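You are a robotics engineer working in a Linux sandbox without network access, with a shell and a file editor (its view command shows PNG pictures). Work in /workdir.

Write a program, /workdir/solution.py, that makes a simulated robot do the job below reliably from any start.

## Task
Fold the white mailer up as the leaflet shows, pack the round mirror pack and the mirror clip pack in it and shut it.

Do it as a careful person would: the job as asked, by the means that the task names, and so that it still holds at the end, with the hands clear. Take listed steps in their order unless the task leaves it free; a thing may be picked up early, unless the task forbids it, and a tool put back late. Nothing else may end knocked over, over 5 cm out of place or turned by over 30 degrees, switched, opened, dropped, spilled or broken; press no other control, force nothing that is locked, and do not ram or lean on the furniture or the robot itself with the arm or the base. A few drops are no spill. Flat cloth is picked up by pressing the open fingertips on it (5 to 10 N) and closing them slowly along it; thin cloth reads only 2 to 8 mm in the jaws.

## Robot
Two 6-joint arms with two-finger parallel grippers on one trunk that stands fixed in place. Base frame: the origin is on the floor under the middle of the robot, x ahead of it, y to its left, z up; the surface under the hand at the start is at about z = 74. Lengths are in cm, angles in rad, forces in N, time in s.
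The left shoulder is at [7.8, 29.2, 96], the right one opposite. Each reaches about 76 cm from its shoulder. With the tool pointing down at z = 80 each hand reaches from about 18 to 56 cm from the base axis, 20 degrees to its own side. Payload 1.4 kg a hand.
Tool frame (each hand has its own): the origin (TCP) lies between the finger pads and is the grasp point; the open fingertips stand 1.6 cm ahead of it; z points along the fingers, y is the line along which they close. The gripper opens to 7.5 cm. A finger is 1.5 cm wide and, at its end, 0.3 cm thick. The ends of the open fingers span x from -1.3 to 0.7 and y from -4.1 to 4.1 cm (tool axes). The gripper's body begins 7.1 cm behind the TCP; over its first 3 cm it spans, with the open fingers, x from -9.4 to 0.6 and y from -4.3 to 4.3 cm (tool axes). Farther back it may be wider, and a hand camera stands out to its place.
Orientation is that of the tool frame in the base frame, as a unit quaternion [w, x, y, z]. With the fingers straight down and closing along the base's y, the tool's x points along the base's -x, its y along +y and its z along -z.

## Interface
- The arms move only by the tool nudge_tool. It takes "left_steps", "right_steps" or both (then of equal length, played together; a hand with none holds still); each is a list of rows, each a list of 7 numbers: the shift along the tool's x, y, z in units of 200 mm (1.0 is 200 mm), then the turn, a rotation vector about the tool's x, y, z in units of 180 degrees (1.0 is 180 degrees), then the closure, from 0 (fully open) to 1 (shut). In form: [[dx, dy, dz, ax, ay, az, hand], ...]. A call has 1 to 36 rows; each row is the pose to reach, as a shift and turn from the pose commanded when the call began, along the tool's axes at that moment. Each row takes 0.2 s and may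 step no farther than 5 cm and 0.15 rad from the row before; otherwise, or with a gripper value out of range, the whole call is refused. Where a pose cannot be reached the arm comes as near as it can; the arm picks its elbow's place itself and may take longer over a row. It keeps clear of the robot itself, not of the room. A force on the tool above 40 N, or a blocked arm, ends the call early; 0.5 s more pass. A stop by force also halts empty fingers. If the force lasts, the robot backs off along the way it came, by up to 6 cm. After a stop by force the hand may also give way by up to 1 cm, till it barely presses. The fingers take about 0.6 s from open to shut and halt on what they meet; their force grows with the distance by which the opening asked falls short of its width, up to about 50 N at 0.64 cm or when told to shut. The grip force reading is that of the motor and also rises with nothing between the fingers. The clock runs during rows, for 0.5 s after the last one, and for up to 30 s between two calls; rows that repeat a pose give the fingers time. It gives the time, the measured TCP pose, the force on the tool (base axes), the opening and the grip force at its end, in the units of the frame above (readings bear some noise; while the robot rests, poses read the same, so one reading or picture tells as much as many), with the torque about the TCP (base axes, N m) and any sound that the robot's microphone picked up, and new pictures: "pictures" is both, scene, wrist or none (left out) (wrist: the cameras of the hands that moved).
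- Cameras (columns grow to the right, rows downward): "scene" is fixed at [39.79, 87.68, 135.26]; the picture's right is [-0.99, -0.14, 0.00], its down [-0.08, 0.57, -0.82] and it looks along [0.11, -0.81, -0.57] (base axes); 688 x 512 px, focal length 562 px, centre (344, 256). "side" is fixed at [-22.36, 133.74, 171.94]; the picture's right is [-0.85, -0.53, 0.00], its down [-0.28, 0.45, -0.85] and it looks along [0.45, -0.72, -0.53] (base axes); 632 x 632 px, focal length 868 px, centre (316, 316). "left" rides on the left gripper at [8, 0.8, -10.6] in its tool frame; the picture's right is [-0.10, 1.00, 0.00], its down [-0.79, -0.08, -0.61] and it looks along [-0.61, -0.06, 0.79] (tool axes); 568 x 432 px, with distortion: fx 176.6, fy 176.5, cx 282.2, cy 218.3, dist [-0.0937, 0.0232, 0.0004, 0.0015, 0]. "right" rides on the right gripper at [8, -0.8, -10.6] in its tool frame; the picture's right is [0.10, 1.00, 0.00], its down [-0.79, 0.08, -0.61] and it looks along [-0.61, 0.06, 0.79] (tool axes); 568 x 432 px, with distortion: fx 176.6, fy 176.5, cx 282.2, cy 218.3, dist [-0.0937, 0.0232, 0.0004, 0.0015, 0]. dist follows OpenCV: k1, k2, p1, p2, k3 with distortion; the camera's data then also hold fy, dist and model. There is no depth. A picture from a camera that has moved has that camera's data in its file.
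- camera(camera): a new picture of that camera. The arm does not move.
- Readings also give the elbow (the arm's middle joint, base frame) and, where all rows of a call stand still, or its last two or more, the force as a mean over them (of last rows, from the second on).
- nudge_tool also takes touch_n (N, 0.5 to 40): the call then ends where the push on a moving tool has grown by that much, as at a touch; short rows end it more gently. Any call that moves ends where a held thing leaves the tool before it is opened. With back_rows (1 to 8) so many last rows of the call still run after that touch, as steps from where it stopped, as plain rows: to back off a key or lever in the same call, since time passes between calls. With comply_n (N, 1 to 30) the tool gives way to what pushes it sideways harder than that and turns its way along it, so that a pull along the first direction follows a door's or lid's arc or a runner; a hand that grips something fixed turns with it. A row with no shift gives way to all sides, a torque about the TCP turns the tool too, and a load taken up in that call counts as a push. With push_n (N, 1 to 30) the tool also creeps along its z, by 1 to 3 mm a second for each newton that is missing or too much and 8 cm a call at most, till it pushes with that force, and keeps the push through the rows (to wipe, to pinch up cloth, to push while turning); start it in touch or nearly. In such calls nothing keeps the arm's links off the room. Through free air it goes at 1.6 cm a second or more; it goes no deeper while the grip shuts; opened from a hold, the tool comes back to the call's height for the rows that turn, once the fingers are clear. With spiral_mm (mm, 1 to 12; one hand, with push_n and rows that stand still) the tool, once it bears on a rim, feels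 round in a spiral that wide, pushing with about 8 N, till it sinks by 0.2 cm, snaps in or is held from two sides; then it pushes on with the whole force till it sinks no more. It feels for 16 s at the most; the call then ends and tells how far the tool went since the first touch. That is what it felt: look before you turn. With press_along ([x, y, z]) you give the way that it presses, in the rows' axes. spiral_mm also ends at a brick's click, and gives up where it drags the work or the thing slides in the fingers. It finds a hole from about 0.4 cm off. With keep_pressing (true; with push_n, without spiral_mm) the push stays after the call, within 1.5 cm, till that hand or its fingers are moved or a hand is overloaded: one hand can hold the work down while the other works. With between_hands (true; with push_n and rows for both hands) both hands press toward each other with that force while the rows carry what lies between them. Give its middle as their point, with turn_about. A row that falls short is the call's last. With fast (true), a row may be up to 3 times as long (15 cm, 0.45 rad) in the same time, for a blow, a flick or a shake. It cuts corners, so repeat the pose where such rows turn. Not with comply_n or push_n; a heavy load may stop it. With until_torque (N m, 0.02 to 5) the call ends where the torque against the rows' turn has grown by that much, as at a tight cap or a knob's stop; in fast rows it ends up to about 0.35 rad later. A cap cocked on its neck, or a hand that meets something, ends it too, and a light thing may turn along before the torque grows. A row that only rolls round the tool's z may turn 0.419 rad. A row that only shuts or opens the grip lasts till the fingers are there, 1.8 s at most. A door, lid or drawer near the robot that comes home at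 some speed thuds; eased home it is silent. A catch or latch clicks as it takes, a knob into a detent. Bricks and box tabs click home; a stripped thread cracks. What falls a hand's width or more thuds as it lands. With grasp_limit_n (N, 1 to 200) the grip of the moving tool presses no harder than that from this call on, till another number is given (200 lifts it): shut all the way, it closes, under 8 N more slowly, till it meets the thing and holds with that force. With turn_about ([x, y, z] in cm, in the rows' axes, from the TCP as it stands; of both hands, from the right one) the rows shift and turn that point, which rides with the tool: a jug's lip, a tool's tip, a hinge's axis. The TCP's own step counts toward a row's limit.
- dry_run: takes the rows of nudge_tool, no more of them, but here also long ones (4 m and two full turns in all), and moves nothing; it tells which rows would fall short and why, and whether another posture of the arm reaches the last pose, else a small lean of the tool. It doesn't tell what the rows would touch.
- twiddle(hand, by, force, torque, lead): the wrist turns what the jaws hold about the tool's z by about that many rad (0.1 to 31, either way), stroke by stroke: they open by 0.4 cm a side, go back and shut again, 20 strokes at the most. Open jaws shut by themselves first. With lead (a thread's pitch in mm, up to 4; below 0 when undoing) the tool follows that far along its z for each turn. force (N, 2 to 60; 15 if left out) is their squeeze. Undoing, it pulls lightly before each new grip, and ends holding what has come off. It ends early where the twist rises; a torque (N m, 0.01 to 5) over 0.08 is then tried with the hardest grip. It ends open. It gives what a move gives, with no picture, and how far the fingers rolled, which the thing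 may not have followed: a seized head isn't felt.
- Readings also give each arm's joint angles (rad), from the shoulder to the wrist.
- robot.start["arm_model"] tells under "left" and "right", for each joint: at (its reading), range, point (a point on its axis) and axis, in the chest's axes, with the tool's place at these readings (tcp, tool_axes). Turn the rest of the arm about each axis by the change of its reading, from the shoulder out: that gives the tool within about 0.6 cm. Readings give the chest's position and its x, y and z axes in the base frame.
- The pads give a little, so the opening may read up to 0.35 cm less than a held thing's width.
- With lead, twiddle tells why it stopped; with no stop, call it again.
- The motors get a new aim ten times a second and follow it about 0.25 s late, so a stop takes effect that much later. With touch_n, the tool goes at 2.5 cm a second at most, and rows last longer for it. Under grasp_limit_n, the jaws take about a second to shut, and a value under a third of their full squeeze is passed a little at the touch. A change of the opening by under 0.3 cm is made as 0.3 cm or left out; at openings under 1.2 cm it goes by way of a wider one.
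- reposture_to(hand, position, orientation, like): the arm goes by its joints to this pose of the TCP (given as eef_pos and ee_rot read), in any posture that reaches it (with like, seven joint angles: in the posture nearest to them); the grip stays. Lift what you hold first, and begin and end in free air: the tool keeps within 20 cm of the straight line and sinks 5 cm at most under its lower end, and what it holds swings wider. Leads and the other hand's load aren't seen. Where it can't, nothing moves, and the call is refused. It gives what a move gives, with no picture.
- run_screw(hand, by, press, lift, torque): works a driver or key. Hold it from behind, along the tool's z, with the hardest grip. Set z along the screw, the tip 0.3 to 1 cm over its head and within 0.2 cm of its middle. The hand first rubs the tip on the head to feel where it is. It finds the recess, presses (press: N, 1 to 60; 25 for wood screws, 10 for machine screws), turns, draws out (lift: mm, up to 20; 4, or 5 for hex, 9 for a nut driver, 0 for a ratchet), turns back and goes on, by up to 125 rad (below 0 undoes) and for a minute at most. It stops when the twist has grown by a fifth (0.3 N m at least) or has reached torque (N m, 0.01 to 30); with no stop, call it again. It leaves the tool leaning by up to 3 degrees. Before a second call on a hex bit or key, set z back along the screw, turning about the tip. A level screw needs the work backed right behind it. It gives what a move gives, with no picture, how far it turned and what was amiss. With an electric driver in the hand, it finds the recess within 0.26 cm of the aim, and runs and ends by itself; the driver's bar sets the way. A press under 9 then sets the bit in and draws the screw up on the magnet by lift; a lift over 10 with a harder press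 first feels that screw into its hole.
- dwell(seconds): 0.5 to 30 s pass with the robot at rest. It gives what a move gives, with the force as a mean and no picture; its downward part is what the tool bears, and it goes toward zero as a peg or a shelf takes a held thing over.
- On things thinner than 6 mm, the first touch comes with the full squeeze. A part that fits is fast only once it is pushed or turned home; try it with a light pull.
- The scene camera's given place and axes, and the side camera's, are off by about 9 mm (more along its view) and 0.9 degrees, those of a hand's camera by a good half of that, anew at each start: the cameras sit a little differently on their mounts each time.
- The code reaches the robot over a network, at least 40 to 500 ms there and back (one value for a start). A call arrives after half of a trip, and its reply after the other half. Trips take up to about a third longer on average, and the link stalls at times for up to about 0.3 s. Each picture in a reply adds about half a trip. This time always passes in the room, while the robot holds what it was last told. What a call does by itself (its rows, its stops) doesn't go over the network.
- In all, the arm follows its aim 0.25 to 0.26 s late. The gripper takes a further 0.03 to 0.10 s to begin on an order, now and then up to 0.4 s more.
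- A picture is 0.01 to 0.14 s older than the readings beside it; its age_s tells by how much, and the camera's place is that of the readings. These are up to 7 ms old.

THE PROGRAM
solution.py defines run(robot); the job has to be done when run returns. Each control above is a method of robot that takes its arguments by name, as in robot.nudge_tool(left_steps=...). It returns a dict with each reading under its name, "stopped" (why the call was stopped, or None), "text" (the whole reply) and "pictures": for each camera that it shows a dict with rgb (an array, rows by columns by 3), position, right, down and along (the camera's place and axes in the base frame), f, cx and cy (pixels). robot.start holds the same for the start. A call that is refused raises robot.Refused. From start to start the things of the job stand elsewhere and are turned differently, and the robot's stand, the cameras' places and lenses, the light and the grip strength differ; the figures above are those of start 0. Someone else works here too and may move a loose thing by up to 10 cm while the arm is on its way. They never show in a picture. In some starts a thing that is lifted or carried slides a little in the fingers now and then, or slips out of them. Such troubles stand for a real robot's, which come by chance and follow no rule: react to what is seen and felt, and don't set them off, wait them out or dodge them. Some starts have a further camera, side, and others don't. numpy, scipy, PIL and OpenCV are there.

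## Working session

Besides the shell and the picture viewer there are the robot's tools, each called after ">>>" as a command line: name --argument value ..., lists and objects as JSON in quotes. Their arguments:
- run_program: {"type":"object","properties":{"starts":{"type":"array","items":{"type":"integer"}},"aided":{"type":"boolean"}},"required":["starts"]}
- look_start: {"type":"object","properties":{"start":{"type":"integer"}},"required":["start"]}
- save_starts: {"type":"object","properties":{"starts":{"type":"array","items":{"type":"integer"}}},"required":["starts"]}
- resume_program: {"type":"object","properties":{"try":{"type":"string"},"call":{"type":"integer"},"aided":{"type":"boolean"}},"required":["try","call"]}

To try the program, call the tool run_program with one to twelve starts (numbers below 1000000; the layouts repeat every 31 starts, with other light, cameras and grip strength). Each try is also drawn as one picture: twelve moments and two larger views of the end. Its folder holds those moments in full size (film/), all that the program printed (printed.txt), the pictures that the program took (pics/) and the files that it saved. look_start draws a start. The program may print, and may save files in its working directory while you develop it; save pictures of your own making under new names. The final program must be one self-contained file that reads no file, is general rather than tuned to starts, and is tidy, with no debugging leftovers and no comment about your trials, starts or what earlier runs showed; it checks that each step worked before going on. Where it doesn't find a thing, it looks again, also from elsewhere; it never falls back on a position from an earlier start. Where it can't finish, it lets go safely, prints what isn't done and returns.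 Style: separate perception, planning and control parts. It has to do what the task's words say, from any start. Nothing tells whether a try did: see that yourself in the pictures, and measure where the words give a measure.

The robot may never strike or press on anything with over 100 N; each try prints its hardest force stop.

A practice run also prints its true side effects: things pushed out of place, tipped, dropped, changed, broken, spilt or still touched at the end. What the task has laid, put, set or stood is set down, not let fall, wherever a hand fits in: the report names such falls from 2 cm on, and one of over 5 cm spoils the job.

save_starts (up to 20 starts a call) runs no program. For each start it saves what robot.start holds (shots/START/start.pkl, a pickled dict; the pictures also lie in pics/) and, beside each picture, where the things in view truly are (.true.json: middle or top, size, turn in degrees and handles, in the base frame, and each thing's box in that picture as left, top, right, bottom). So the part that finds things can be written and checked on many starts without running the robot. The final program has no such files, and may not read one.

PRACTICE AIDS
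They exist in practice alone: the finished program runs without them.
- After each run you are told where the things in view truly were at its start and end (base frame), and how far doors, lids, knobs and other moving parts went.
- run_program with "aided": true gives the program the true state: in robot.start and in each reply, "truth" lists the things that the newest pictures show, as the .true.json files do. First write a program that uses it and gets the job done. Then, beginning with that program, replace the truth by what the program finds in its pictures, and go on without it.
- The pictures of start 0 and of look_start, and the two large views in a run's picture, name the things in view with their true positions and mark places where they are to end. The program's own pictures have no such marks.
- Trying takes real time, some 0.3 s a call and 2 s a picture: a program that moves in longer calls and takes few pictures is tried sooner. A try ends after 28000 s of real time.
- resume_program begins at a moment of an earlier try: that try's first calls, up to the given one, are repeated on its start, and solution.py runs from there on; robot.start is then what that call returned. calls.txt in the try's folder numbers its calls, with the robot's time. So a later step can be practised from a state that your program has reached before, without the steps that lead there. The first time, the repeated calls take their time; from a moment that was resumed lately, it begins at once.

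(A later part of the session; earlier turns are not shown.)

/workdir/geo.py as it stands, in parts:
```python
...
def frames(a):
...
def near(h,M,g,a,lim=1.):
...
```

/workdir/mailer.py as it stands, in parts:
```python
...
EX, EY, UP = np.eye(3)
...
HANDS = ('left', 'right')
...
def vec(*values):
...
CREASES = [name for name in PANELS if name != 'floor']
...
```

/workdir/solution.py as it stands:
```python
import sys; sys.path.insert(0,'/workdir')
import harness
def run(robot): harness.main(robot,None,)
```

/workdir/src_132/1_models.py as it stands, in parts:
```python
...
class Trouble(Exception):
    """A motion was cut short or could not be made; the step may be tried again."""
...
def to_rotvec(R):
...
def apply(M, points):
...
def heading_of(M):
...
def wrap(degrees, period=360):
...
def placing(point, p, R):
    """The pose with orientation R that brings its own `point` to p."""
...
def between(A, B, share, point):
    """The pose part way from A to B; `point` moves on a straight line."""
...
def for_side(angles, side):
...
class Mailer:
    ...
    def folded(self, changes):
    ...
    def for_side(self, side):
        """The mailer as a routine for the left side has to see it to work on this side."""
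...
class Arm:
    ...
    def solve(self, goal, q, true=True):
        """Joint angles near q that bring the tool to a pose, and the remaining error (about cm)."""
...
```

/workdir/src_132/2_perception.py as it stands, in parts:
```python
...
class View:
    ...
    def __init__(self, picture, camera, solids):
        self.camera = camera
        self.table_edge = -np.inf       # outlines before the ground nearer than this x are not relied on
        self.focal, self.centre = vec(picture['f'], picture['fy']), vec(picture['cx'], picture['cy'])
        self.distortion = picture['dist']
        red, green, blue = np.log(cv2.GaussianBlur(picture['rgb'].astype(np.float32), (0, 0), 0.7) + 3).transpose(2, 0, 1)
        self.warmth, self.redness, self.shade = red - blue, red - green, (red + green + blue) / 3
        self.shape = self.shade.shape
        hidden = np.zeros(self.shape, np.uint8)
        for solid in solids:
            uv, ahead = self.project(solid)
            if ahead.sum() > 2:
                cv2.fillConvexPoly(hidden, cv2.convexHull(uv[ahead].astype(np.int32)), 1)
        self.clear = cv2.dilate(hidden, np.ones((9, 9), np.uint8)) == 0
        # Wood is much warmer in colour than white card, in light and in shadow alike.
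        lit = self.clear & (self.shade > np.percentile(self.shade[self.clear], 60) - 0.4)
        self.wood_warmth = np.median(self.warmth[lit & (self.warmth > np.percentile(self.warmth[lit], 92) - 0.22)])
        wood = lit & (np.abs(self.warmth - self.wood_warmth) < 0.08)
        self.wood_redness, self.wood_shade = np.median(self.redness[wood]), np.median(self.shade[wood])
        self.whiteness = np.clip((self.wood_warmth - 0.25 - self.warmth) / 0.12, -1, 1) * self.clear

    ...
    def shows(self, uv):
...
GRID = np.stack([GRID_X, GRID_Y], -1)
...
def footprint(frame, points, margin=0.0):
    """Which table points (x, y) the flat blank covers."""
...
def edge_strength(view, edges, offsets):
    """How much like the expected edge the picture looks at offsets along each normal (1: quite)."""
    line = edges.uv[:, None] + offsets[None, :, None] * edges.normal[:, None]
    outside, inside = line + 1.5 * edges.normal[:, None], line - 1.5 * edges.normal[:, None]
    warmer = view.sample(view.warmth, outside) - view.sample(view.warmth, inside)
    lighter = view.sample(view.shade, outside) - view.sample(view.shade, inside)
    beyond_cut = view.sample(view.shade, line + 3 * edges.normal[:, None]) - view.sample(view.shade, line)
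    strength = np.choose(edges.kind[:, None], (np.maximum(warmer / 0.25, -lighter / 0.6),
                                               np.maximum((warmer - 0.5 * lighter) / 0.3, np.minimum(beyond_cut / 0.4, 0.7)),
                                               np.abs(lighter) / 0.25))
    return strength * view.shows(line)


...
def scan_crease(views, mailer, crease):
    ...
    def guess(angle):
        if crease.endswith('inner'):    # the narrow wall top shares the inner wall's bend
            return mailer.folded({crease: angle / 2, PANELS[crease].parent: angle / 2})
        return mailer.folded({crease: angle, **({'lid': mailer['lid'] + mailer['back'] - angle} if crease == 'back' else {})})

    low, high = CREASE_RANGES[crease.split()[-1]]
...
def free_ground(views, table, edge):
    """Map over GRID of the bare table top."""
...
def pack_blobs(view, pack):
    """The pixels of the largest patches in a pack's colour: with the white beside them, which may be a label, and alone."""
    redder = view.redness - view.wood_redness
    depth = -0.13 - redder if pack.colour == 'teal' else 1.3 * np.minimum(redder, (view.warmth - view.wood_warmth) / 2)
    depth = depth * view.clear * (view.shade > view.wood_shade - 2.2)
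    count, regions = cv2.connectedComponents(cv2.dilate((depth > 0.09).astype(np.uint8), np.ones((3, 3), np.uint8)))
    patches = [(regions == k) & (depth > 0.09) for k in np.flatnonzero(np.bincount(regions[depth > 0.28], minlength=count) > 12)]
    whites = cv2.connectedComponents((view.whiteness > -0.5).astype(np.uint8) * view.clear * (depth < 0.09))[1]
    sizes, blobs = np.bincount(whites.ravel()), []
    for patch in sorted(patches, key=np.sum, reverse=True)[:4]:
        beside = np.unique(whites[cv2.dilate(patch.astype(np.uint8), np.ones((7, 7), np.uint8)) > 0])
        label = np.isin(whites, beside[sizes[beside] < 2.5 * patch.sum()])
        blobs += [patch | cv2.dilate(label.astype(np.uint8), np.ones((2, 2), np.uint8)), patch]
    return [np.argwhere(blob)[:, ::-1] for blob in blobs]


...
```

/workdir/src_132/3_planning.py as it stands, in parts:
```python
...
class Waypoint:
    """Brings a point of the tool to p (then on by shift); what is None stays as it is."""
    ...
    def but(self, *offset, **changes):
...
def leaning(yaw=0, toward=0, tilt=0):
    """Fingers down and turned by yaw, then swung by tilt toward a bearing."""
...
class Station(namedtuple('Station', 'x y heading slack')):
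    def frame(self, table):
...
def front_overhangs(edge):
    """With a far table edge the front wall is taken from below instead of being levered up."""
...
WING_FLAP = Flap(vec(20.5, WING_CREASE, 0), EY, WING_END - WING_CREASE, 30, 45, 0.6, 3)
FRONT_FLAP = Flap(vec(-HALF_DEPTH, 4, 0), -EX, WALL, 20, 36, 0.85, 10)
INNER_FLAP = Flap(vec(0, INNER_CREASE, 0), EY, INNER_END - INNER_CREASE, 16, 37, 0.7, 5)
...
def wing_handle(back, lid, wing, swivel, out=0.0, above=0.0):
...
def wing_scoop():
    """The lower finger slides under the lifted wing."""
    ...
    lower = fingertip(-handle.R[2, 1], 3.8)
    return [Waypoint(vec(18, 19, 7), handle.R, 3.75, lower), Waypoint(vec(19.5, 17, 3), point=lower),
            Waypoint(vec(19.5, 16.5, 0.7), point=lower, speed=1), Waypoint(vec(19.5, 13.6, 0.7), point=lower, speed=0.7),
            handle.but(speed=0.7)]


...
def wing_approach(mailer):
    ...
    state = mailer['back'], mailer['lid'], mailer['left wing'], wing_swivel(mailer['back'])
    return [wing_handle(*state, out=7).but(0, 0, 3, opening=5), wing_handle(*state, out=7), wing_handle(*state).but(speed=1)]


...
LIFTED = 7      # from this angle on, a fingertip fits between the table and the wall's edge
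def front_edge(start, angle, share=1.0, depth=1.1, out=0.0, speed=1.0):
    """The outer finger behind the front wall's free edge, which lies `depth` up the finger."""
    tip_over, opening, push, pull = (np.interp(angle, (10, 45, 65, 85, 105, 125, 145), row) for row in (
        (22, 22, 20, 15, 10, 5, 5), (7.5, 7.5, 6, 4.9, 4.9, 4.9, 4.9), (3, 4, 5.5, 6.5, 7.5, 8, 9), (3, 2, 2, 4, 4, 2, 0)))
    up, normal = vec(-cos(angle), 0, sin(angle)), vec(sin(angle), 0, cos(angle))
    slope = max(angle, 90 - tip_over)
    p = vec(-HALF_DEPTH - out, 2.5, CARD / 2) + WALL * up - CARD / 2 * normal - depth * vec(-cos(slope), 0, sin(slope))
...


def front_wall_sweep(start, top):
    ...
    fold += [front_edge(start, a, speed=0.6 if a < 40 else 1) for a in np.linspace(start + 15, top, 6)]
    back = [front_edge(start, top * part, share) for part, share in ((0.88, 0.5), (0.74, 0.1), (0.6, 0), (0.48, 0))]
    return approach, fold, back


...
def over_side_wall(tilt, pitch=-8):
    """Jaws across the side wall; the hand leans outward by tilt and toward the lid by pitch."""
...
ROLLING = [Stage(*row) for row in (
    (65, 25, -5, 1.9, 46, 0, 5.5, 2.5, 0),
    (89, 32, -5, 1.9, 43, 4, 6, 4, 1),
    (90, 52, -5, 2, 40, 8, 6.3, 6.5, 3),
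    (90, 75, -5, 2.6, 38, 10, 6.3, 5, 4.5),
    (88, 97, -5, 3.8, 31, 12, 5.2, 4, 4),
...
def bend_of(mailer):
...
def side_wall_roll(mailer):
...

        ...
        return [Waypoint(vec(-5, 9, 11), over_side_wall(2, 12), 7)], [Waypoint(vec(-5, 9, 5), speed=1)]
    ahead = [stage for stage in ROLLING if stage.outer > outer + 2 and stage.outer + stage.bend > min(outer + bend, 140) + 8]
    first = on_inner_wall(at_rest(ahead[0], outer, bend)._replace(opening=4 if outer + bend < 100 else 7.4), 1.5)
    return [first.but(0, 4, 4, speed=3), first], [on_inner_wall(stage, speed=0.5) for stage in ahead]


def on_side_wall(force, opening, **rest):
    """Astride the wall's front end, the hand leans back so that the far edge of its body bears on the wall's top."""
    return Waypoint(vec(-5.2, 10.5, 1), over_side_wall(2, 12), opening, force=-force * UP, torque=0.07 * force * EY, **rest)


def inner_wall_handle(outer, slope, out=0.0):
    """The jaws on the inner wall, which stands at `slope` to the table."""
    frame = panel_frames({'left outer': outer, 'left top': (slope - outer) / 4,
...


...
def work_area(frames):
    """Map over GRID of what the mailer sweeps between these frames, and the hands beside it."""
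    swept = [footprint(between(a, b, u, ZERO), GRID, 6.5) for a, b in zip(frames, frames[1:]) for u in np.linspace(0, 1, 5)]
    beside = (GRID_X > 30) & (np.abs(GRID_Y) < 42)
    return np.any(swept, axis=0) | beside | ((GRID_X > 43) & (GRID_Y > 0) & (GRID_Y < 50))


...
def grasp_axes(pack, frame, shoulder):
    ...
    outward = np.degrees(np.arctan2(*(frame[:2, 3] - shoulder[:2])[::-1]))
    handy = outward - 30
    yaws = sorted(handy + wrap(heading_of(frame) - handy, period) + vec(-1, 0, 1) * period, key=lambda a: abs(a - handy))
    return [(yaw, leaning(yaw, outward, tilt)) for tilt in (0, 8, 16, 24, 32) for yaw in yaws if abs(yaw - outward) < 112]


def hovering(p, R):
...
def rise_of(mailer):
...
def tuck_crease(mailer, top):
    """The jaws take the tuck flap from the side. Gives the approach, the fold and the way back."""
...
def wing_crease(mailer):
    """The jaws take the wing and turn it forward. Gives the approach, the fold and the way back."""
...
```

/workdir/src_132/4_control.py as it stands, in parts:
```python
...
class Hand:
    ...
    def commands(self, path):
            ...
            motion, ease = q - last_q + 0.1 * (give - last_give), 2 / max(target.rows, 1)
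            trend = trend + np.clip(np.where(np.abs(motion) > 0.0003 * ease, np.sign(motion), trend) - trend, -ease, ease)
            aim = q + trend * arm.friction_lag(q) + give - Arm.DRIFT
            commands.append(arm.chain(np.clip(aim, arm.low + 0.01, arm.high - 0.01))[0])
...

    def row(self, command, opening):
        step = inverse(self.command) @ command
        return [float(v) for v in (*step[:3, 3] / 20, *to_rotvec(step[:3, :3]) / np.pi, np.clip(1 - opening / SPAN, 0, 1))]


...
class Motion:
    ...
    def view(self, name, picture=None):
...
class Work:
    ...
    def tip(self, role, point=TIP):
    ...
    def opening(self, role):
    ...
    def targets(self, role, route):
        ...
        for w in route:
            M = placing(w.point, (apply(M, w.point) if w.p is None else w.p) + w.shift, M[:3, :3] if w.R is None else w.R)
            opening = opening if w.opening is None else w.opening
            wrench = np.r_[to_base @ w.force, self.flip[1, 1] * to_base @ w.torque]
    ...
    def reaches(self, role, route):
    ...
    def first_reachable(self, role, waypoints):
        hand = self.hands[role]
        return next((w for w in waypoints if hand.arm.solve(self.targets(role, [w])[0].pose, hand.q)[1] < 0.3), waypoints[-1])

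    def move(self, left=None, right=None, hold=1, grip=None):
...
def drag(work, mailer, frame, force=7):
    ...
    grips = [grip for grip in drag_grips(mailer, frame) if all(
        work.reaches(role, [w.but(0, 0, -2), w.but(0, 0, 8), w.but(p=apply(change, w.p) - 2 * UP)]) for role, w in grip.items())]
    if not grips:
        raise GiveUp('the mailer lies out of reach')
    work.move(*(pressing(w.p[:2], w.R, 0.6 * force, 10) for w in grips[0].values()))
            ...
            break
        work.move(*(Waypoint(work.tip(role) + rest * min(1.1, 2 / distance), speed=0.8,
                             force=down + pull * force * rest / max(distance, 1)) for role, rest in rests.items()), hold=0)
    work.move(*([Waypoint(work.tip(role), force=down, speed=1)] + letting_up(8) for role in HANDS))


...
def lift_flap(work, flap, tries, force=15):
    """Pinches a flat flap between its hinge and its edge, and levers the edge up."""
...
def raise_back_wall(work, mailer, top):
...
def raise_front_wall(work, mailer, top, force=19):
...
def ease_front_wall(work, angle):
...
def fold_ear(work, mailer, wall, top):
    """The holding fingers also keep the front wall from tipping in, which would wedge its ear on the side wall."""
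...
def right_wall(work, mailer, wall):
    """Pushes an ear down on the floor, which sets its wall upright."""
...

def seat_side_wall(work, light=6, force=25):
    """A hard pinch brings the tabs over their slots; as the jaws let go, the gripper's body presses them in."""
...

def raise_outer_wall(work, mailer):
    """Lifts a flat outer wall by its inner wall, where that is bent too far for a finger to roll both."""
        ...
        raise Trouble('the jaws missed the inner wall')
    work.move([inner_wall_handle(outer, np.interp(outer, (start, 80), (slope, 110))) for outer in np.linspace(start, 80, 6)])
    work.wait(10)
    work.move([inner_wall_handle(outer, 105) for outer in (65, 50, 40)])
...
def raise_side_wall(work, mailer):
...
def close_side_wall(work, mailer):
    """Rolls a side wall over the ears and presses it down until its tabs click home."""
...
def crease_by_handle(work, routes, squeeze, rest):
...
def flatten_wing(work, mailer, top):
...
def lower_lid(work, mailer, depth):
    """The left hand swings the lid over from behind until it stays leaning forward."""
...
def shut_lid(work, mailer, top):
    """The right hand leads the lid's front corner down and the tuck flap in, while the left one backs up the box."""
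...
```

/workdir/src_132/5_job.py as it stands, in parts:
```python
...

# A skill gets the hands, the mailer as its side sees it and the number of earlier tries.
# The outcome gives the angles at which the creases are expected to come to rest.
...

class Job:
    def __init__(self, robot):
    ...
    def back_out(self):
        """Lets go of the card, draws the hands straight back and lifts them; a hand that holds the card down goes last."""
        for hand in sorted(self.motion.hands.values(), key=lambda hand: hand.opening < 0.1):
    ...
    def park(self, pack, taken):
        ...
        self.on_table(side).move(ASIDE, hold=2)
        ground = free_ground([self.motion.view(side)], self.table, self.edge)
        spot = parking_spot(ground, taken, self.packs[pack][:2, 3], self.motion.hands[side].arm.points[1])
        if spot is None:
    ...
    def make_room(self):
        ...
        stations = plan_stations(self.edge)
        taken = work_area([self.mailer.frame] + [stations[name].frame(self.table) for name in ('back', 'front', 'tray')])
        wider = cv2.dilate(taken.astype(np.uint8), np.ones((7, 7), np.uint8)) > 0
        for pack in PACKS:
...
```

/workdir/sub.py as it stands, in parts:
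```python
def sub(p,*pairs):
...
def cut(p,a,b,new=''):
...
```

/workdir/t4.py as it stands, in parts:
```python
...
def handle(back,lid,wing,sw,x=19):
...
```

```bash
cd /workdir && python3 - <<'E'
from sub import *
sub('src/2_perception.py',
("""        red, green, blue = np.log(cv2.GaussianBlur(picture['rgb'].astype(np.float32), (0, 0), 0.7) + 3).transpose(2, 0, 1)
""","""        smooth = cv2.GaussianBlur(picture['rgb'].astype(np.float32), (0, 0), 0.7)
        red, green, blue = np.log(smooth + 3).transpose(2, 0, 1)
"""),
("""    strength = np.choose(edges.kind[:, None], (np.maximum(warmer / 0.25, -lighter / 0.6),
                                               np.maximum((warmer - 0.5 * lighter) / 0.3, np.minimum(beyond_cut / 0.4, 0.7)),
                                               np.abs(lighter) / 0.25))
    return strength * view.shows(line)
""","""    by_kind = (np.maximum(warmer / 0.25, -lighter / 0.6),
               np.maximum((warmer - 0.5 * lighter) / 0.3, np.minimum(beyond_cut / 0.4, 0.7)),
               np.abs(lighter) / 0.25)
    return np.choose(edges.kind[:, None], by_kind) * view.shows(line)
"""),
("""        return mailer.folded({crease: angle, **({'lid': mailer['lid'] + mailer['back'] - angle} if crease == 'back' else {})})
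""","""        if crease == 'back':            # the lid keeps its slope
            return mailer.folded({crease: angle, 'lid': mailer['lid'] + mailer['back'] - angle})
        return mailer.folded({crease: angle})
"""),
('''"""The pixels of the largest patches in a pack's colour: with the white beside them, which may be a label, and alone."""''',
 '''"""The pixels of the largest patches in a pack's colour: with the white beside them (a label), and alone."""'''),
("""    patches = [(regions == k) & (depth > 0.09) for k in np.flatnonzero(np.bincount(regions[depth > 0.28], minlength=count) > 12)]
""","""    vivid = np.flatnonzero(np.bincount(regions[depth > 0.28], minlength=count) > 12)
    patches = [(regions == k) & (depth > 0.09) for k in vivid]
"""))
sub('src/3_planning.py',
("""    return [wing_handle(*state, out=7).but(0, 0, 3, opening=5), wing_handle(*state, out=7), wing_handle(*state).but(speed=1)]
""","""    near = wing_handle(*state, out=7)
    return [near.but(0, 0, 3, opening=5), near, wing_handle(*state).but(speed=1)]
"""),
("""        (22, 22, 20, 15, 10, 5, 5), (7.5, 7.5, 6, 4.9, 4.9, 4.9, 4.9), (3, 4, 5.5, 6.5, 7.5, 8, 9), (3, 2, 2, 4, 4, 2, 0)))
""","""        (22, 22, 20, 15, 10, 5, 5), (7.5, 7.5, 6, 4.9, 4.9, 4.9, 4.9),
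        (3, 4, 5.5, 6.5, 7.5, 8, 9), (3, 2, 2, 4, 4, 2, 0)))
"""),
("""    back = [front_edge(start, top * part, share) for part, share in ((0.88, 0.5), (0.74, 0.1), (0.6, 0), (0.48, 0))]
""","""    back = [front_edge(start, top * part, share) for part, share in ((0.88, 0.5), (0.74, 0.1), (0.6, 0), (0.48, 0))]
"""),
("""    ahead = [stage for stage in ROLLING if stage.outer > outer + 2 and stage.outer + stage.bend > min(outer + bend, 140) + 8]
""","""    ahead = [stage for stage in ROLLING
             if stage.outer > outer + 2 and stage.outer + stage.bend > min(outer + bend, 140) + 8]
"""),
("""    swept = [footprint(between(a, b, u, ZERO), GRID, 6.5) for a, b in zip(frames, frames[1:]) for u in np.linspace(0, 1, 5)]
""","""    swept = [footprint(between(a, b, u, ZERO), GRID, 6.5)
             for a, b in zip(frames, frames[1:]) for u in np.linspace(0, 1, 5)]
"""),
("""    handy = outward - 30
    yaws = sorted(handy + wrap(heading_of(frame) - handy, period) + vec(-1, 0, 1) * period, key=lambda a: abs(a - handy))
    return [(yaw, leaning(yaw, outward, tilt)) for tilt in (0, 8, 16, 24, 32) for yaw in yaws if abs(yaw - outward) < 112]
""","""    handy = outward - 30
    yaws = handy + vec(*sorted(wrap(heading_of(frame) - handy, period) + vec(-1, 0, 1) * period, key=abs))
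    return [(yaw, leaning(yaw, outward, tilt)) for tilt in (0, 8, 16, 24, 32) for yaw in yaws
            if abs(yaw - outward) < 112]
"""))
sub('src/4_control.py',
("""            trend = trend + np.clip(np.where(np.abs(motion) > 0.0003 * ease, np.sign(motion), trend) - trend, -ease, ease)
""","""            way = np.where(np.abs(motion) > 0.0003 * ease, np.sign(motion), trend)
            trend = trend + np.clip(way - trend, -ease, ease)
"""),
("""        return [float(v) for v in (*step[:3, 3] / 20, *to_rotvec(step[:3, :3]) / np.pi, np.clip(1 - opening / SPAN, 0, 1))]
""","""        closure = np.clip(1 - opening / SPAN, 0, 1)
        return [float(v) for v in (*step[:3, 3] / 20, *to_rotvec(step[:3, :3]) / np.pi, closure)]
"""),
("""            M = placing(w.point, (apply(M, w.point) if w.p is None else w.p) + w.shift, M[:3, :3] if w.R is None else w.R)
""","""            p = apply(M, w.point) if w.p is None else w.p
            M = placing(w.point, p + w.shift, M[:3, :3] if w.R is None else w.R)
"""),
("""        return next((w for w in waypoints if hand.arm.solve(self.targets(role, [w])[0].pose, hand.q)[1] < 0.3), waypoints[-1])
""","""        within_reach = (w for w in waypoints if hand.arm.solve(self.targets(role, [w])[0].pose, hand.q)[1] < 0.3)
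        return next(within_reach, waypoints[-1])
"""),
("""        work.reaches(role, [w.but(0, 0, -2), w.but(0, 0, 8), w.but(p=apply(change, w.p) - 2 * UP)]) for role, w in grip.items())]
""","""        work.reaches(role, [w.but(0, 0, -2), w.but(0, 0, 8), w.but(p=apply(change, w.p) - 2 * UP)])
        for role, w in grip.items())]
"""),
("""        work.move(*(Waypoint(work.tip(role) + rest * min(1.1, 2 / distance), speed=0.8,
                             force=down + pull * force * rest / max(distance, 1)) for role, rest in rests.items()), hold=0)
""","""        work.move(*(Waypoint(work.tip(role) + rest * min(1.1, 2 / distance), speed=0.8,
                             force=down + pull * force * rest / max(distance, 1))
                    for role, rest in rests.items()), hold=0)
"""),
("""    work.move([inner_wall_handle(outer, np.interp(outer, (start, 80), (slope, 110))) for outer in np.linspace(start, 80, 6)])
""","""    work.move([inner_wall_handle(*state) for state in np.linspace((start, slope), (80, 110), 6)])
"""))
E
awk 'length>120 {print FILENAME": "FNR": "$0}' src/[234]*.py
```

```text
src/3_planning.py: 171:             Waypoint(vec(19.5, 16.5, 0.7), point=lower, speed=1), Waypoint(vec(19.5, 13.6, 0.7), point=lower, speed=0.7),
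src/3_planning.py: 359:     return Waypoint(vec(-5.2, 10.5, 1), over_side_wall(2, 12), opening, force=-force * UP, torque=0.07 * force * EY, **rest)
src/4_control.py: 357:     work.move([on_side_wall(0, 1.4, speed=1).but(0, 0, 0.3), on_side_wall(0, 1.4, speed=1.5).but(2, -0.3, 8.5)], grip=20)
```

```bash
cd /workdir && python3 - <<'E'
from sub import *
sub('src/3_planning.py',
("""    return [Waypoint(vec(18, 19, 7), handle.R, 3.75, lower), Waypoint(vec(19.5, 17, 3), point=lower),
            Waypoint(vec(19.5, 16.5, 0.7), point=lower, speed=1), Waypoint(vec(19.5, 13.6, 0.7), point=lower, speed=0.7),
            handle.but(speed=0.7)]
""","""    beside = Waypoint(vec(19.5, 16.5, 0.7), handle.R, 3.75, lower)
    return [beside.but(-1.5, 2.5, 6.3), beside.but(0, 0.5, 2.3), beside.but(speed=1), beside.but(0, -2.9, 0, speed=0.7),
            handle.but(speed=0.7)]
"""))
cut('src/3_planning.py','def on_side_wall(','def inner_wall_handle','''def on_side_wall(force, opening, **rest):
    """Astride the wall's front end, the hand leans back so that the far edge of its body bears on the wall's top."""
    R, lever = over_side_wall(2, 12), 0.07
    return Waypoint(vec(-5.2, 10.5, 1), R, opening, force=-force * UP, torque=lever * force * EY, **rest)


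''')
cut('src/4_control.py','def seat_side_wall(','def raise_outer_wall','''def seat_side_wall(work, light=6, firm=25):
    """A hard pinch brings the tabs over their slots; as the jaws let go, the gripper's body presses them in."""
    work.move([on_side_wall(0, 3.4, speed=0.7).but(0, -0.4, 2), on_side_wall(0, 3.4, speed=0.6).but(0, -0.4, 0.8),
               on_side_wall(light, 3.4, speed=0.3).but(0, -0.4, 0)])
    clicks = work.motion.clicks
    for force in (light, firm, firm):
        work.move([on_side_wall(force, 1.1, rows=8), on_side_wall(force, 0, rows=3)], hold=6, grip=45)
        if work.opening('left') < 0.55:
            raise Trouble('the side wall has slipped off the finger')
        work.move([on_side_wall(firm, 0, rows=14), on_side_wall(firm, 1.4, rows=4)], hold=4, grip=7)
        if work.motion.clicks > clicks:
            break
    eased = on_side_wall(0, 1.4)
    work.move([eased.but(0, 0, 0.3, speed=1), eased.but(2, -0.3, 8.5, speed=1.5)], grip=20)


''')
cut('src/5_job.py','# A skill gets the hands','class Job:','''# A step's skill gets the hands (w), the mailer as its side sees it (m) and the number of earlier tries (n).
# Its outcome gives the angles at which the creases are expected to come to rest.
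Step = namedtuple('Step', 'name station side skill outcome')
MOST_TRIES = 6
SIDE_WALL = {f'left {panel}': 90 for panel in ('outer', 'top', 'inner', 'front ear', 'back ear')}


def wall_steps(mailer, edge):
    """The front and the back wall can be overfolded only while their ears stand out."""
    if mailer['back'] < 10 and mailer['left wing'] < 11:
        yield Step('lifting a wing', 'back', 'left', lambda w, m, n: lift_flap(w, WING_FLAP, n), {'left wing': 16})
    if mailer['back'] < 74:
        yield Step('raising the back wall', 'back', 'left', lambda w, m, n: raise_back_wall(w, m, 158),
                   {'back': 83, 'lid': -27, 'left wing': 15, 'left back ear': -41, 'right back ear': -41})
    if mailer['front'] < LIFTED and not front_overhangs(edge):
        yield Step('lifting the front wall', 'front', 'left',
                   lambda w, m, n: lift_flap(w, FRONT_FLAP, n), {'front': 11})
    if mailer['front'] < 76:
        yield Step('raising the front wall', 'front' if front_overhangs(edge) else 'sweep', 'left',
                   lambda w, m, n: raise_front_wall(w, m, 155 + 3 * n),
                   {'front': 90, 'left front ear': -42, 'right front ear': -42})
    if mailer['front'] > 89:
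        yield Step('easing the front wall', 'tray', 'left',
                   lambda w, m, n: ease_front_wall(w, 79 - 3 * n), {'front': 84})


def ear_steps(mailer, side):
    for wall in ('front', 'back'):
        if mailer[f'{side} {wall} ear'] < 75 and mailer[f'{side} outer'] < 20:
            yield Step(f'folding the {side} {wall} ear', 'tray', side,
                       lambda w, m, n, wall=wall: fold_ear(w, m, wall, 135 + 4 * n), {f'left {wall} ear': 84})


def side_wall_steps(mailer, side, latched, tries):
    """A side wall rolls over the ears only if their walls stand upright; the first one closed keeps them so."""
    outer, bend = mailer[f'{side} outer'], bend_of(mailer.for_side(side))
    if outer + bend < 6:
        yield Step(f'lifting the {side} wall', 'tray', side,
                   lambda w, m, n: lift_flap(w, INNER_FLAP, n), {'left inner': 13})
    if outer < 20 and bend > 40:
        yield Step(f'raising the {side} wall', 'tray', side, lambda w, m, n: raise_outer_wall(w, m), {'left outer': 42})
    if outer + bend < 50:
        yield Step(f'raising the {side} wall', 'tray', side, lambda w, m, n: raise_side_wall(w, m),
                   {'left outer': 48, 'left top': 3, 'left inner': 14})
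    for wall in ('back', 'front'):
        name = f'righting the {wall} wall'
        if not latched and bend < 40 and mailer[wall] < 87 - 3 * tries[name]:
            yield Step(name, 'tray', side, lambda w, m, n, wall=wall: right_wall(w, m, wall), {wall: 90})
    yield Step(f'closing the {side} wall', 'tray', side, lambda w, m, n: close_side_wall(w, m),
               {'front': 88, 'back': 88, **SIDE_WALL})


def tray_steps(mailer, edge, latched, tries):
    """The steps still needed to make a tray of the blank, in the leaflet's order."""
    open_sides = [side for side in HANDS if side not in latched]
    if not any(tries[f'folding the {name}'] and mailer[name] > 40 for name in CREASES if name.endswith('ear')):
        yield from wall_steps(mailer, edge)
    for side in open_sides:
        yield from ear_steps(mailer, side)
    for side in open_sides:
        yield from side_wall_steps(mailer, side, latched, tries)


def lid_steps(mailer):
    """The steps still needed to shut the packed tray. Only the tuck flap, once inside, keeps the lid down."""
    rise = rise_of(mailer)
    if rise < 6:
        return
    for side in HANDS:
        if mailer[f'{side} wing'] < 42:
            yield Step(f'creasing the {side} wing', 'lid flaps', side,
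                       lambda w, m, n: crease_by_handle(w, wing_crease(m), 12, 4), {'left wing': 57, 'lid': -20})
        if mailer[f'{side} wing'] < (93 if mailer['tuck'] < 42 else 84):
            yield Step(f'folding the {side} wing', 'lid flaps', side,
                       lambda w, m, n: flatten_wing(w, m, 172 + 2 * n), {'left wing': 97, 'lid': -17})
    if mailer['tuck'] < 42:
        yield Step('creasing the tuck flap', 'tuck', 'left',
                   lambda w, m, n: crease_by_handle(w, tuck_crease(m, 92), 40, 20), {'tuck': 54})
    if rise > 82:
        yield Step('lowering the lid', 'shut', 'left',
                   lambda w, m, n: lower_lid(w, m, 47 - 6 * n), {'lid': 16, 'back': 91})
    yield Step('shutting the lid', 'shut' if rise > 60 else 'half shut', 'left',
               lambda w, m, n: shut_lid(w, m, 124 + 2 * n), {'lid': 91, 'back': 91, 'tuck': 89})


''')
sub('src/5_job.py',
('''"""Lets go of the card, draws the hands straight back and lifts them; a hand that holds the card down goes last."""''',
 '''"""Lets go, draws the hands straight back and lifts them; a hand that holds the card down goes last."""'''),
("""        ground = free_ground([self.motion.view(side)], self.table, self.edge)
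""","""        ground = free_ground([self.motion.view(side)], self.table, self.edge)
"""),
("""        taken = work_area([self.mailer.frame] + [stations[name].frame(self.table) for name in ('back', 'front', 'tray')])
""","""        stops = [stations[name].frame(self.table) for name in ('back', 'front', 'tray')]
        taken = work_area([self.mailer.frame] + stops)
"""))
E
./build.sh; awk 'length>120 {print FILENAME": "FNR": "$0}' src/*.py; cat t8.py | head -50; (time OMP_NUM_THREADS=1 python t8.py "[0]") 2>&1 | tail -30
```

```text
from chk import *
import mailer as M, json, glob
from multiprocessing import Pool
def truth(s):
    t={}
    for f in glob.glob(f'shots/{s}/pics/*.true.json'):
        d=json.load(open(f)); d=d if isinstance(d,list) else d.get('things',d)
        for x in d: t[x['name']]=x
    return t
OK={'lifting a wing':('wing',),'raising the back':('left wing',),'front wall':('front',),'front ear':('front ear',),'back ear':('back ear',),'closing':('left','right'),'wing':('wing','lid'),'tuck':('tuck',),'lid':('lid','tuck','front','back'),'moving the mailer':('front',)}
class FJ(Job):
    def __init__(s,n,edge,only):
        s.f=Fake(); s.f.camera=lambda camera:dict(text='',pictures=ST['pictures']); super().__init__(s.f); t=truth(n); m=t['white mailer']; s.mailer=Mailer(planar(*m['centre'][:2],m['yaw']+90,74)); s.edge=edge; s.out=[]
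        s.packs={p:planar(*t[p.name]['centre'][:2],t[p.name]['yaw'],74) for p in PACKS}; s.only=only; s.name='start'; s.m0=s.mailer
    def flush(s,name):
        ok=sum([v for k,v in OK.items() if k in s.name],()); r=report(s.f,None if 'moving the mailer' in s.name else s.m0,ok,every=3) if s.f.rows else ''
        if r: s.out.append(f'{s.name}: {r}')
        s.f.rows=[]; s.name=name; s.m0=s.mailer
    def survey(s):
        M.sight_blank=lambda *a:None; s.on_table().move(OVERVIEW, OVERVIEW.but(0, -2 * OVERVIEW.p[1], 0)); s.on_table().move(ASIDE, ASIDE.but(0, -2 * ASIDE.p[1], 0)); s.calibration_tour(s.mailer)
    def observe(s,views,outcome): s.mailer=s.mailer.folded(outcome); s.latched|={h for h in HANDS if s.mailer[h+' outer']>80}; s.flush('after '+s.name); return True
    def see_pack(s,pack,views): return True
    def attempt(s,name,action):
        if s.only and s.only in name: s.flush(name); raise SystemExit
        s.flush(name); s.tries[name]+=1
        try: action(); return True
        except Trouble as t: s.out.append(f'{name}: TROUBLE {t} @{len(s.f.rows)}')
        if s.tries[name]>2: raise SystemExit
M.check_hold=lambda *a:None
M.free_ground=lambda v,t,edge:(GRID_X>edge)&(GRID_X<edge+45)&(np.abs(GRID_Y)<66)
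class NoView:
    def __init__(s,*a): pass
M.View=NoView
E=pickle.load(open('v/edges.pkl','rb')) if glob.glob('v/edges.pkl') else None
def job(a):
    j=FJ(a[0],E[a[0]],a[1])
    try: j.run()
    except SystemExit: pass
    j.flush(''); return a[0],E[a[0]],j.out
if __name__=='__main__':
    for n,e,o in Pool(2).imap(job,[(n,sys.argv[2] if len(sys.argv)>2 else None) for n in eval(sys.argv[1])]): print(n,"edge",e," | ".join(o).replace("the ","").replace("mirror ",""))
The mailer is folded, packed and shut.
0 edge 27.5 folding left front ear: rf:front=0.6 | folding right front ear: lf:front=0.6 | lifting left wall: lf:lbe=0.0 lbody:lwing=0.5 lf:lfe=0.0 | raising left wall: lf:linner=0.0 | righting back wall: lf:lbe=0.0 | closing left wall: TROUBLE side wall has slipped off finger @119 | closing left wall: lbody:linner=0.0 lf:front=0.4 llink:lwing=-0.6 llink:lid=-0.8 llink:tuck=0.2 | lifting right wall: rf:rbe=0.0 rbody:rwing=0.2 rf:rfe=0.0 | raising right wall: rf:rinner=0.0 | closing right wall: TROUBLE side wall has slipped off finger @119 | closing right wall: rbody:rinner=0.0 rf:front=0.5 rlink:rwing=0.2 rlink:lid=-0.2 | packing round pack: lf:back=0.5 lf:lid=0.5 | creasing left wing: rf:front=0.0 rbody:front=0.4 | folding left wing: rf:front=0.0 rbody:front=0.4 lf:tuck=0.2 lbody:lwing=0.4 | creasing right wing: lf:front=0.0 lbody:front=0.4 | folding right wing: lf:front=0.0 lbody:front=0.4 rf:tuck=0.2 rbody:rwing=0.4 | creasing tuck flap: rf:front=0.0 rbody:front=0.4 | lowering lid: lbody:tuck=0.0 lwrist:tuck=0.1 | shutting lid: rbody:tuck=0.0

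real	0m19.853s
user	0m19.353s
sys	0m0.231s
```

```bash
cd /workdir && cp mailer.py solution.py && cp mailer.py v_133.py && rm -rf src_133 && cp -r src src_133 && grep -nE 'open\(|pickle|harness|import ' solution.py
```

```text
8:import re
9:from collections import Counter, namedtuple
10:from copy import copy
11:from dataclasses import dataclass, field, replace
13:import cv2
14:import numpy as np
15:from scipy.ndimage import map_coordinates, maximum_filter1d
16:from scipy.optimize import least_squares
17:from scipy.spatial.transform import Rotation
```

>>> run_program --starts '[100,101,102,103,104,105,106,107,108,109]'

```text
start 100: the program ran to its end; ended at 1327 s after 406 calls; force stops 0; side effects: none; picture: runs/133_start100/film.png
truly, at the start (base frame, cm): white mailer middle [29.2, 18.0, 74.1], turned -105.0 degrees; round mirror pack middle [32.4, 49.8, 75.0], turned 67.0 degrees; white mailer inside top [29.6, 17.9, 74.3], turned -105.0 degrees; mirror clip pack middle [39.0, -17.5, 75.0], turned -149.0 degrees; white mailer left outer wall middle [32.9, 31.7, 74.1], turned to 0.0 degrees (shut 90.0, open 0.0); white mailer left wall top middle [33.9, 35.2, 74.1], turned to 0.0 degrees (shut 90.0, open 0.0); white mailer left front ear middle [23.2, 33.6, 74.1], turned to -0.0 degrees (shut 90.0, open 0.0); white mailer left inner wall middle [34.9, 38.7, 74.1], turned to 0.0 degrees (shut 90.0, open 0.0); white mailer left back ear middle [42.3, 28.4, 74.1], turned to 0.0 degrees (shut 90.0, open 0.0); white mailer front wall middle [19.6, 20.6, 74.1], turned to 0.0 degrees (shut 90.0, open 0.0); white mailer back wall middle [38.9, 15.3, 74.1], turned to -0.0 degrees (shut 90.0, open 0.0); white mailer left lid wing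 middle [51.7, 24.6, 74.1], turned to 0.0 degrees (shut 90.0, open 0.0); white mailer lid middle [48.4, 12.8, 74.1], turned to 0.0 degrees (shut 90.0, open 0.0); white mailer right outer wall middle [25.5, 4.2, 74.1], turned to 0.0 degrees (shut 90.0, open 0.0); white mailer right front ear middle [16.2, 7.5, 74.1], turned to -0.0 degrees (shut 90.0, open 0.0); white mailer right back ear middle [35.3, 2.4, 74.1], turned to 0.0 degrees (shut 90.0, open 0.0)
truly, at the end (base frame, cm): white mailer middle [38.5, -5.1, 74.1], turned -3.0 degrees; round mirror pack middle [33.8, -4.6, 75.3], turned 87.0 degrees; white mailer front wall middle [38.1, -11.8, 77.5], turned to 89.2 degrees (shut 90.0, open 0.0); white mailer tuck flap middle [38.1, -11.5, 77.4], turned to 88.7 degrees (shut 90.0, open 0.0); white mailer back wall middle [38.8, 1.5, 77.5], turned to 91.1 degrees (shut 90.0, open 0.0); white mailer left front ear middle [27.8, -8.2, 77.4], turned to 89.6 degrees (shut 90.0, open 0.0); white mailer left back ear middle [28.2, -0.9, 77.3], turned to 89.6 degrees (shut 90.0, open 0.0); white mailer left wall top middle [28.0, -4.5, 80.9], turned to 89.1 degrees (shut 90.0, open 0.0); white mailer lid middle [38.5, -5.1, 80.6], turned to 90.9 degrees (shut 90.0, open 0.0); white mailer left lid wing middle [29.1, -4.6, 78.1], turned to 97.7 degrees (shut 90.0, open 0.0); white mailer left inner wall middle [28.3, -4.5, 77.6], turned to 90.3 degrees (shut 90.0, open 0.0); white mailer left outer wall middle [27.6, -4.5, 77.5], turned to 89.6 degrees (shut 90.0, open 0.0); white mailer right front ear middle [48.8, -9.3, 77.4], turned to 89.6 degrees (shut 90.0, open 0.0); white mailer right wall top middle [49.0, -5.7, 80.9], turned to 89.2 degrees (shut 90.0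, open 0.0); white mailer right lid wing middle [47.7, -5.6, 78.1], turned to 100.4 degrees (shut 90.0, open 0.0); white mailer right back ear middle [49.1, -2.1, 77.3], turned to 89.6 degrees (shut 90.0, open 0.0)
truly, parts that move: white mailer left outer wall turns from 90 (shut) to 0 (open) degrees: 0 at the start, -0.1 to 90.5 on the way, 89.6 at the end; white mailer left wall top turns from 90 (shut) to 0 (open) degrees: 0 at the start, -1.1 to 99.3 on the way, 89.1 at the end; white mailer left front ear turns from 90 (shut) to 0 (open) degrees: -0 at the start, -70 to 140.4 on the way, 89.6 at the end; white mailer left inner wall turns from 90 (shut) to 0 (open) degrees: 0 at the start, 0 to 109.6 on the way, 90.3 at the end; white mailer left back ear turns from 90 (shut) to 0 (open) degrees: 0 at the start, -71.7 to 141.2 on the way, 89.6 at the end; white mailer front wall turns from 90 (shut) to 0 (open) degrees: 0 at the start, 0 to 158.6 on the way, 89.2 at the end; white mailer back wall turns from 90 (shut) to 0 (open) degrees: -0 at the start, -0.1 to 159.1 on the way, 91.1 at the end; white mailer left lid wing turns from 90 (shut) to 0 (open) degrees: 0 at the start, 0 to 166.6 on the way, 97.7 at the end
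The mailer is folded, packed and shut.

start 101: the program ran to its end; ended at 1566 s after 477 calls; force stops 1, the hardest at 40 N; side effects: none; picture: runs/133_start101/film.png
truly, at the start (base frame, cm): white mailer middle [46.3, 6.8, 74.1], turned -51.0 degrees; round mirror pack middle [48.7, 37.5, 75.0], turned -66.0 degrees; white mailer inside top [46.6, 7.1, 74.3], turned -51.0 degrees; mirror clip pack middle [47.0, -31.8, 75.0], turned 175.0 degrees; white mailer left front ear middle [30.1, 11.2, 74.1], turned to -0.0 degrees (shut 90.0, open 0.0); white mailer left wall top middle [35.1, 20.8, 74.1], turned to 0.0 degrees (shut 90.0, open 0.0); white mailer left inner wall middle [32.8, 23.6, 74.1], turned to 0.0 degrees (shut 90.0, open 0.0); white mailer left outer wall middle [37.4, 17.9, 74.1], turned to 0.0 degrees (shut 90.0, open 0.0); white mailer front wall middle [38.5, 0.6, 74.1], turned to 0.0 degrees (shut 90.0, open 0.0); white mailer left back ear middle [45.6, 23.5, 74.1], turned to 0.0 degrees (shut 90.0, open 0.0); white mailer back wall middle [54.1, 13.1, 74.1], turned to -0.0 degrees (shut 90.0, open 0.0); white mailer left lid wing middle [54.2, 28.9, 74.1], turned to 0.0 degrees (shut 90.0, open 0.0); white mailer right front ear middle [47.0, -9.9, 74.1], turned to -0.0 degrees (shut 90.0, open 0.0); white mailer lid middle [61.8, 19.2, 74.1], turned to 0.0 degrees (shut 90.0, open 0.0); white mailer right outer wall middle [55.2, -4.3, 74.1], turned to 0.0 degrees (shut 90.0, open 0.0); white mailer right back ear middle [62.4, 2.5, 74.1], turned to 0.0 degrees (shut 90.0, open 0.0)
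truly, at the end (base frame, cm): white mailer middle [38.3, -2.8, 74.1], turned -2.0 degrees; round mirror pack middle [33.6, -2.2, 75.3], turned -1.0 degrees; white mailer inside top [38.3, -2.4, 74.3], turned -2.0 degrees; white mailer front wall middle [38.1, -9.5, 77.5], turned to 89.2 degrees (shut 90.0, open 0.0); white mailer tuck flap middle [38.1, -9.2, 77.4], turned to 88.7 degrees (shut 90.0, open 0.0); white mailer back wall middle [38.5, 3.7, 77.5], turned to 91.1 degrees (shut 90.0, open 0.0); white mailer left front ear middle [27.7, -6.2, 77.4], turned to 89.6 degrees (shut 90.0, open 0.0); white mailer left back ear middle [27.9, 1.0, 77.3], turned to 89.6 degrees (shut 90.0, open 0.0); white mailer left wall top middle [27.8, -2.5, 80.8], turned to 91.0 degrees (shut 90.0, open 0.0); white mailer lid middle [38.3, -2.8, 80.6], turned to 90.9 degrees (shut 90.0, open 0.0); white mailer left lid wing middle [28.9, -2.6, 78.1], turned to 98.4 degrees (shut 90.0, open 0.0); white mailer left inner wall middle [28.1, -2.6, 77.5], turned to 88.4 degrees (shut 90.0, open 0.0); white mailer left outer wall middle [27.4, -2.5, 77.5], turned to 89.6 degrees (shut 90.0, open 0.0); white mailer right front ear middle [48.7, -6.8, 77.4], turned to 89.6 degrees (shut 90.0, open 0.0); white mailer right wall top middle [48.8, -3.1, 80.8], turned to 90.7 degrees (shut 90.0, open 0.0); white mailer right lid wing middle [47.5, -3.1, 78.1], turned to 101.7 degrees (shut 90.0, open 0.0)
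truly, parts that move: white mailer left front ear turns from 90 (shut) to 0 (open) degrees: -0 at the start, -69.6 to 140.6 on the way, 89.6 at the end; white mailer left wall top turns from 90 (shut) to 0 (open) degrees: 0 at the start, -1.1 to 99.3 on the way, 91 at the end; white mailer left inner wall turns from 90 (shut) to 0 (open) degrees: 0 at the start, -0.1 to 108.4 on the way, 88.4 at the end; white mailer left outer wall turns from 90 (shut) to 0 (open) degrees: 0 at the start, -0.1 to 90.6 on the way, 89.6 at the end; white mailer front wall turns from 90 (shut) to 0 (open) degrees: 0 at the start, 0 to 158.5 on the way, 89.2 at the end; white mailer left back ear turns from 90 (shut) to 0 (open) degrees: 0 at the start, -73 to 143.8 on the way, 89.6 at the end; white mailer back wall turns from 90 (shut) to 0 (open) degrees: -0 at the start, -0.1 to 159.5 on the way, 91.1 at the end; white mailer left lid wing turns from 90 (shut) to 0 (open) degrees: 0 at the start, 0 to 170.5 on the way, 98.4 at the end
Trouble with creasing the left wing: stopped in row 1 (right hand): the force on the tool passed its limit at 40 N (the readings are from after the stop)
The mailer is folded, packed and shut.

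start 102: the program ran to its end; ended at 1636 s after 519 calls; force stops 0; side effects: none; picture: runs/133_start102/film.png
truly, at the start (base frame, cm): white mailer middle [38.6, 17.0, 74.1], turned -55.0 degrees; round mirror pack middle [45.0, 47.2, 75.0], turned 29.0 degrees; white mailer inside top [38.9, 17.2, 74.3], turned -55.0 degrees; mirror clip pack middle [39.8, -12.6, 75.0], turned -178.0 degrees; white mailer front wall middle [30.5, 11.2, 74.1], turned to 0.0 degrees (shut 90.0, open 0.0); white mailer right front ear middle [38.4, 0.3, 74.1], turned to -0.0 degrees (shut 90.0, open 0.0); white mailer left inner wall middle [26.2, 34.5, 74.1], turned to 0.0 degrees (shut 90.0, open 0.0); white mailer right outer wall middle [46.8, 5.4, 74.1], turned to 0.0 degrees (shut 90.0, open 0.0); white mailer left front ear middle [22.8, 22.3, 74.1], turned to -0.0 degrees (shut 90.0, open 0.0); white mailer right wall top middle [49.0, 2.4, 74.1], turned to 0.0 degrees (shut 90.0, open 0.0); white mailer left wall top middle [28.3, 31.6, 74.1], turned to 0.0 degrees (shut 90.0, open 0.0); white mailer right inner wall middle [51.1, -0.6, 74.1], turned to 0.0 degrees (shut 90.0, open 0.0); white mailer left outer wall middle [30.4, 28.6, 74.1], turned to 0.0 degrees (shut 90.0, open 0.0); white mailer left back ear middle [38.9, 33.7, 74.1], turned to 0.0 degrees (shut 90.0, open 0.0); white mailer back wall middle [46.8, 22.8, 74.1], turned to -0.0 degrees (shut 90.0, open 0.0); white mailer right back ear middle [54.5, 11.7, 74.1], turned to 0.0 degrees (shut 90.0, open 0.0)
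truly, at the end (base frame, cm): white mailer middle [40.8, -3.9, 74.1], turned -1.0 degrees; round mirror pack middle [36.2, -3.8, 75.3], turned 0.0 degrees; white mailer inside top [40.8, -3.5, 74.3], turned -1.0 degrees; mirror clip pack middle [44.5, -4.5, 75.3], turned -4.0 degrees; white mailer front wall middle [40.7, -10.6, 77.5], turned to 89.3 degrees (shut 90.0, open 0.0); white mailer tuck flap middle [40.7, -10.3, 77.4], turned to 88.7 degrees (shut 90.0, open 0.0); white mailer left front ear middle [30.2, -7.4, 77.4], turned to 89.6 degrees (shut 90.0, open 0.0); white mailer back wall middle [41.0, 2.7, 77.5], turned to 91.1 degrees (shut 90.0, open 0.0); white mailer left wall top middle [30.3, -3.7, 80.9], turned to 88.3 degrees (shut 90.0, open 0.0); white mailer left back ear middle [30.4, -0.1, 77.3], turned to 89.6 degrees (shut 90.0, open 0.0); white mailer lid middle [40.8, -3.9, 80.6], turned to 91.0 degrees (shut 90.0, open 0.0); white mailer left lid wing middle [31.7, -3.7, 78.2], turned to 103.0 degrees (shut 90.0, open 0.0); white mailer left inner wall middle [30.7, -3.7, 77.6], turned to 91.1 degrees (shut 90.0, open 0.0); white mailer left outer wall middle [30.0, -3.7, 77.5], turned to 89.6 degrees (shut 90.0, open 0.0); white mailer right front ear middle [51.3, -7.8, 77.4], turned to 89.6 degrees (shut 90.0, open 0.0); white mailer right wall top middle [51.4, -4.2, 80.9], turned to 89.7 degrees (shut 90.0, open 0.0)
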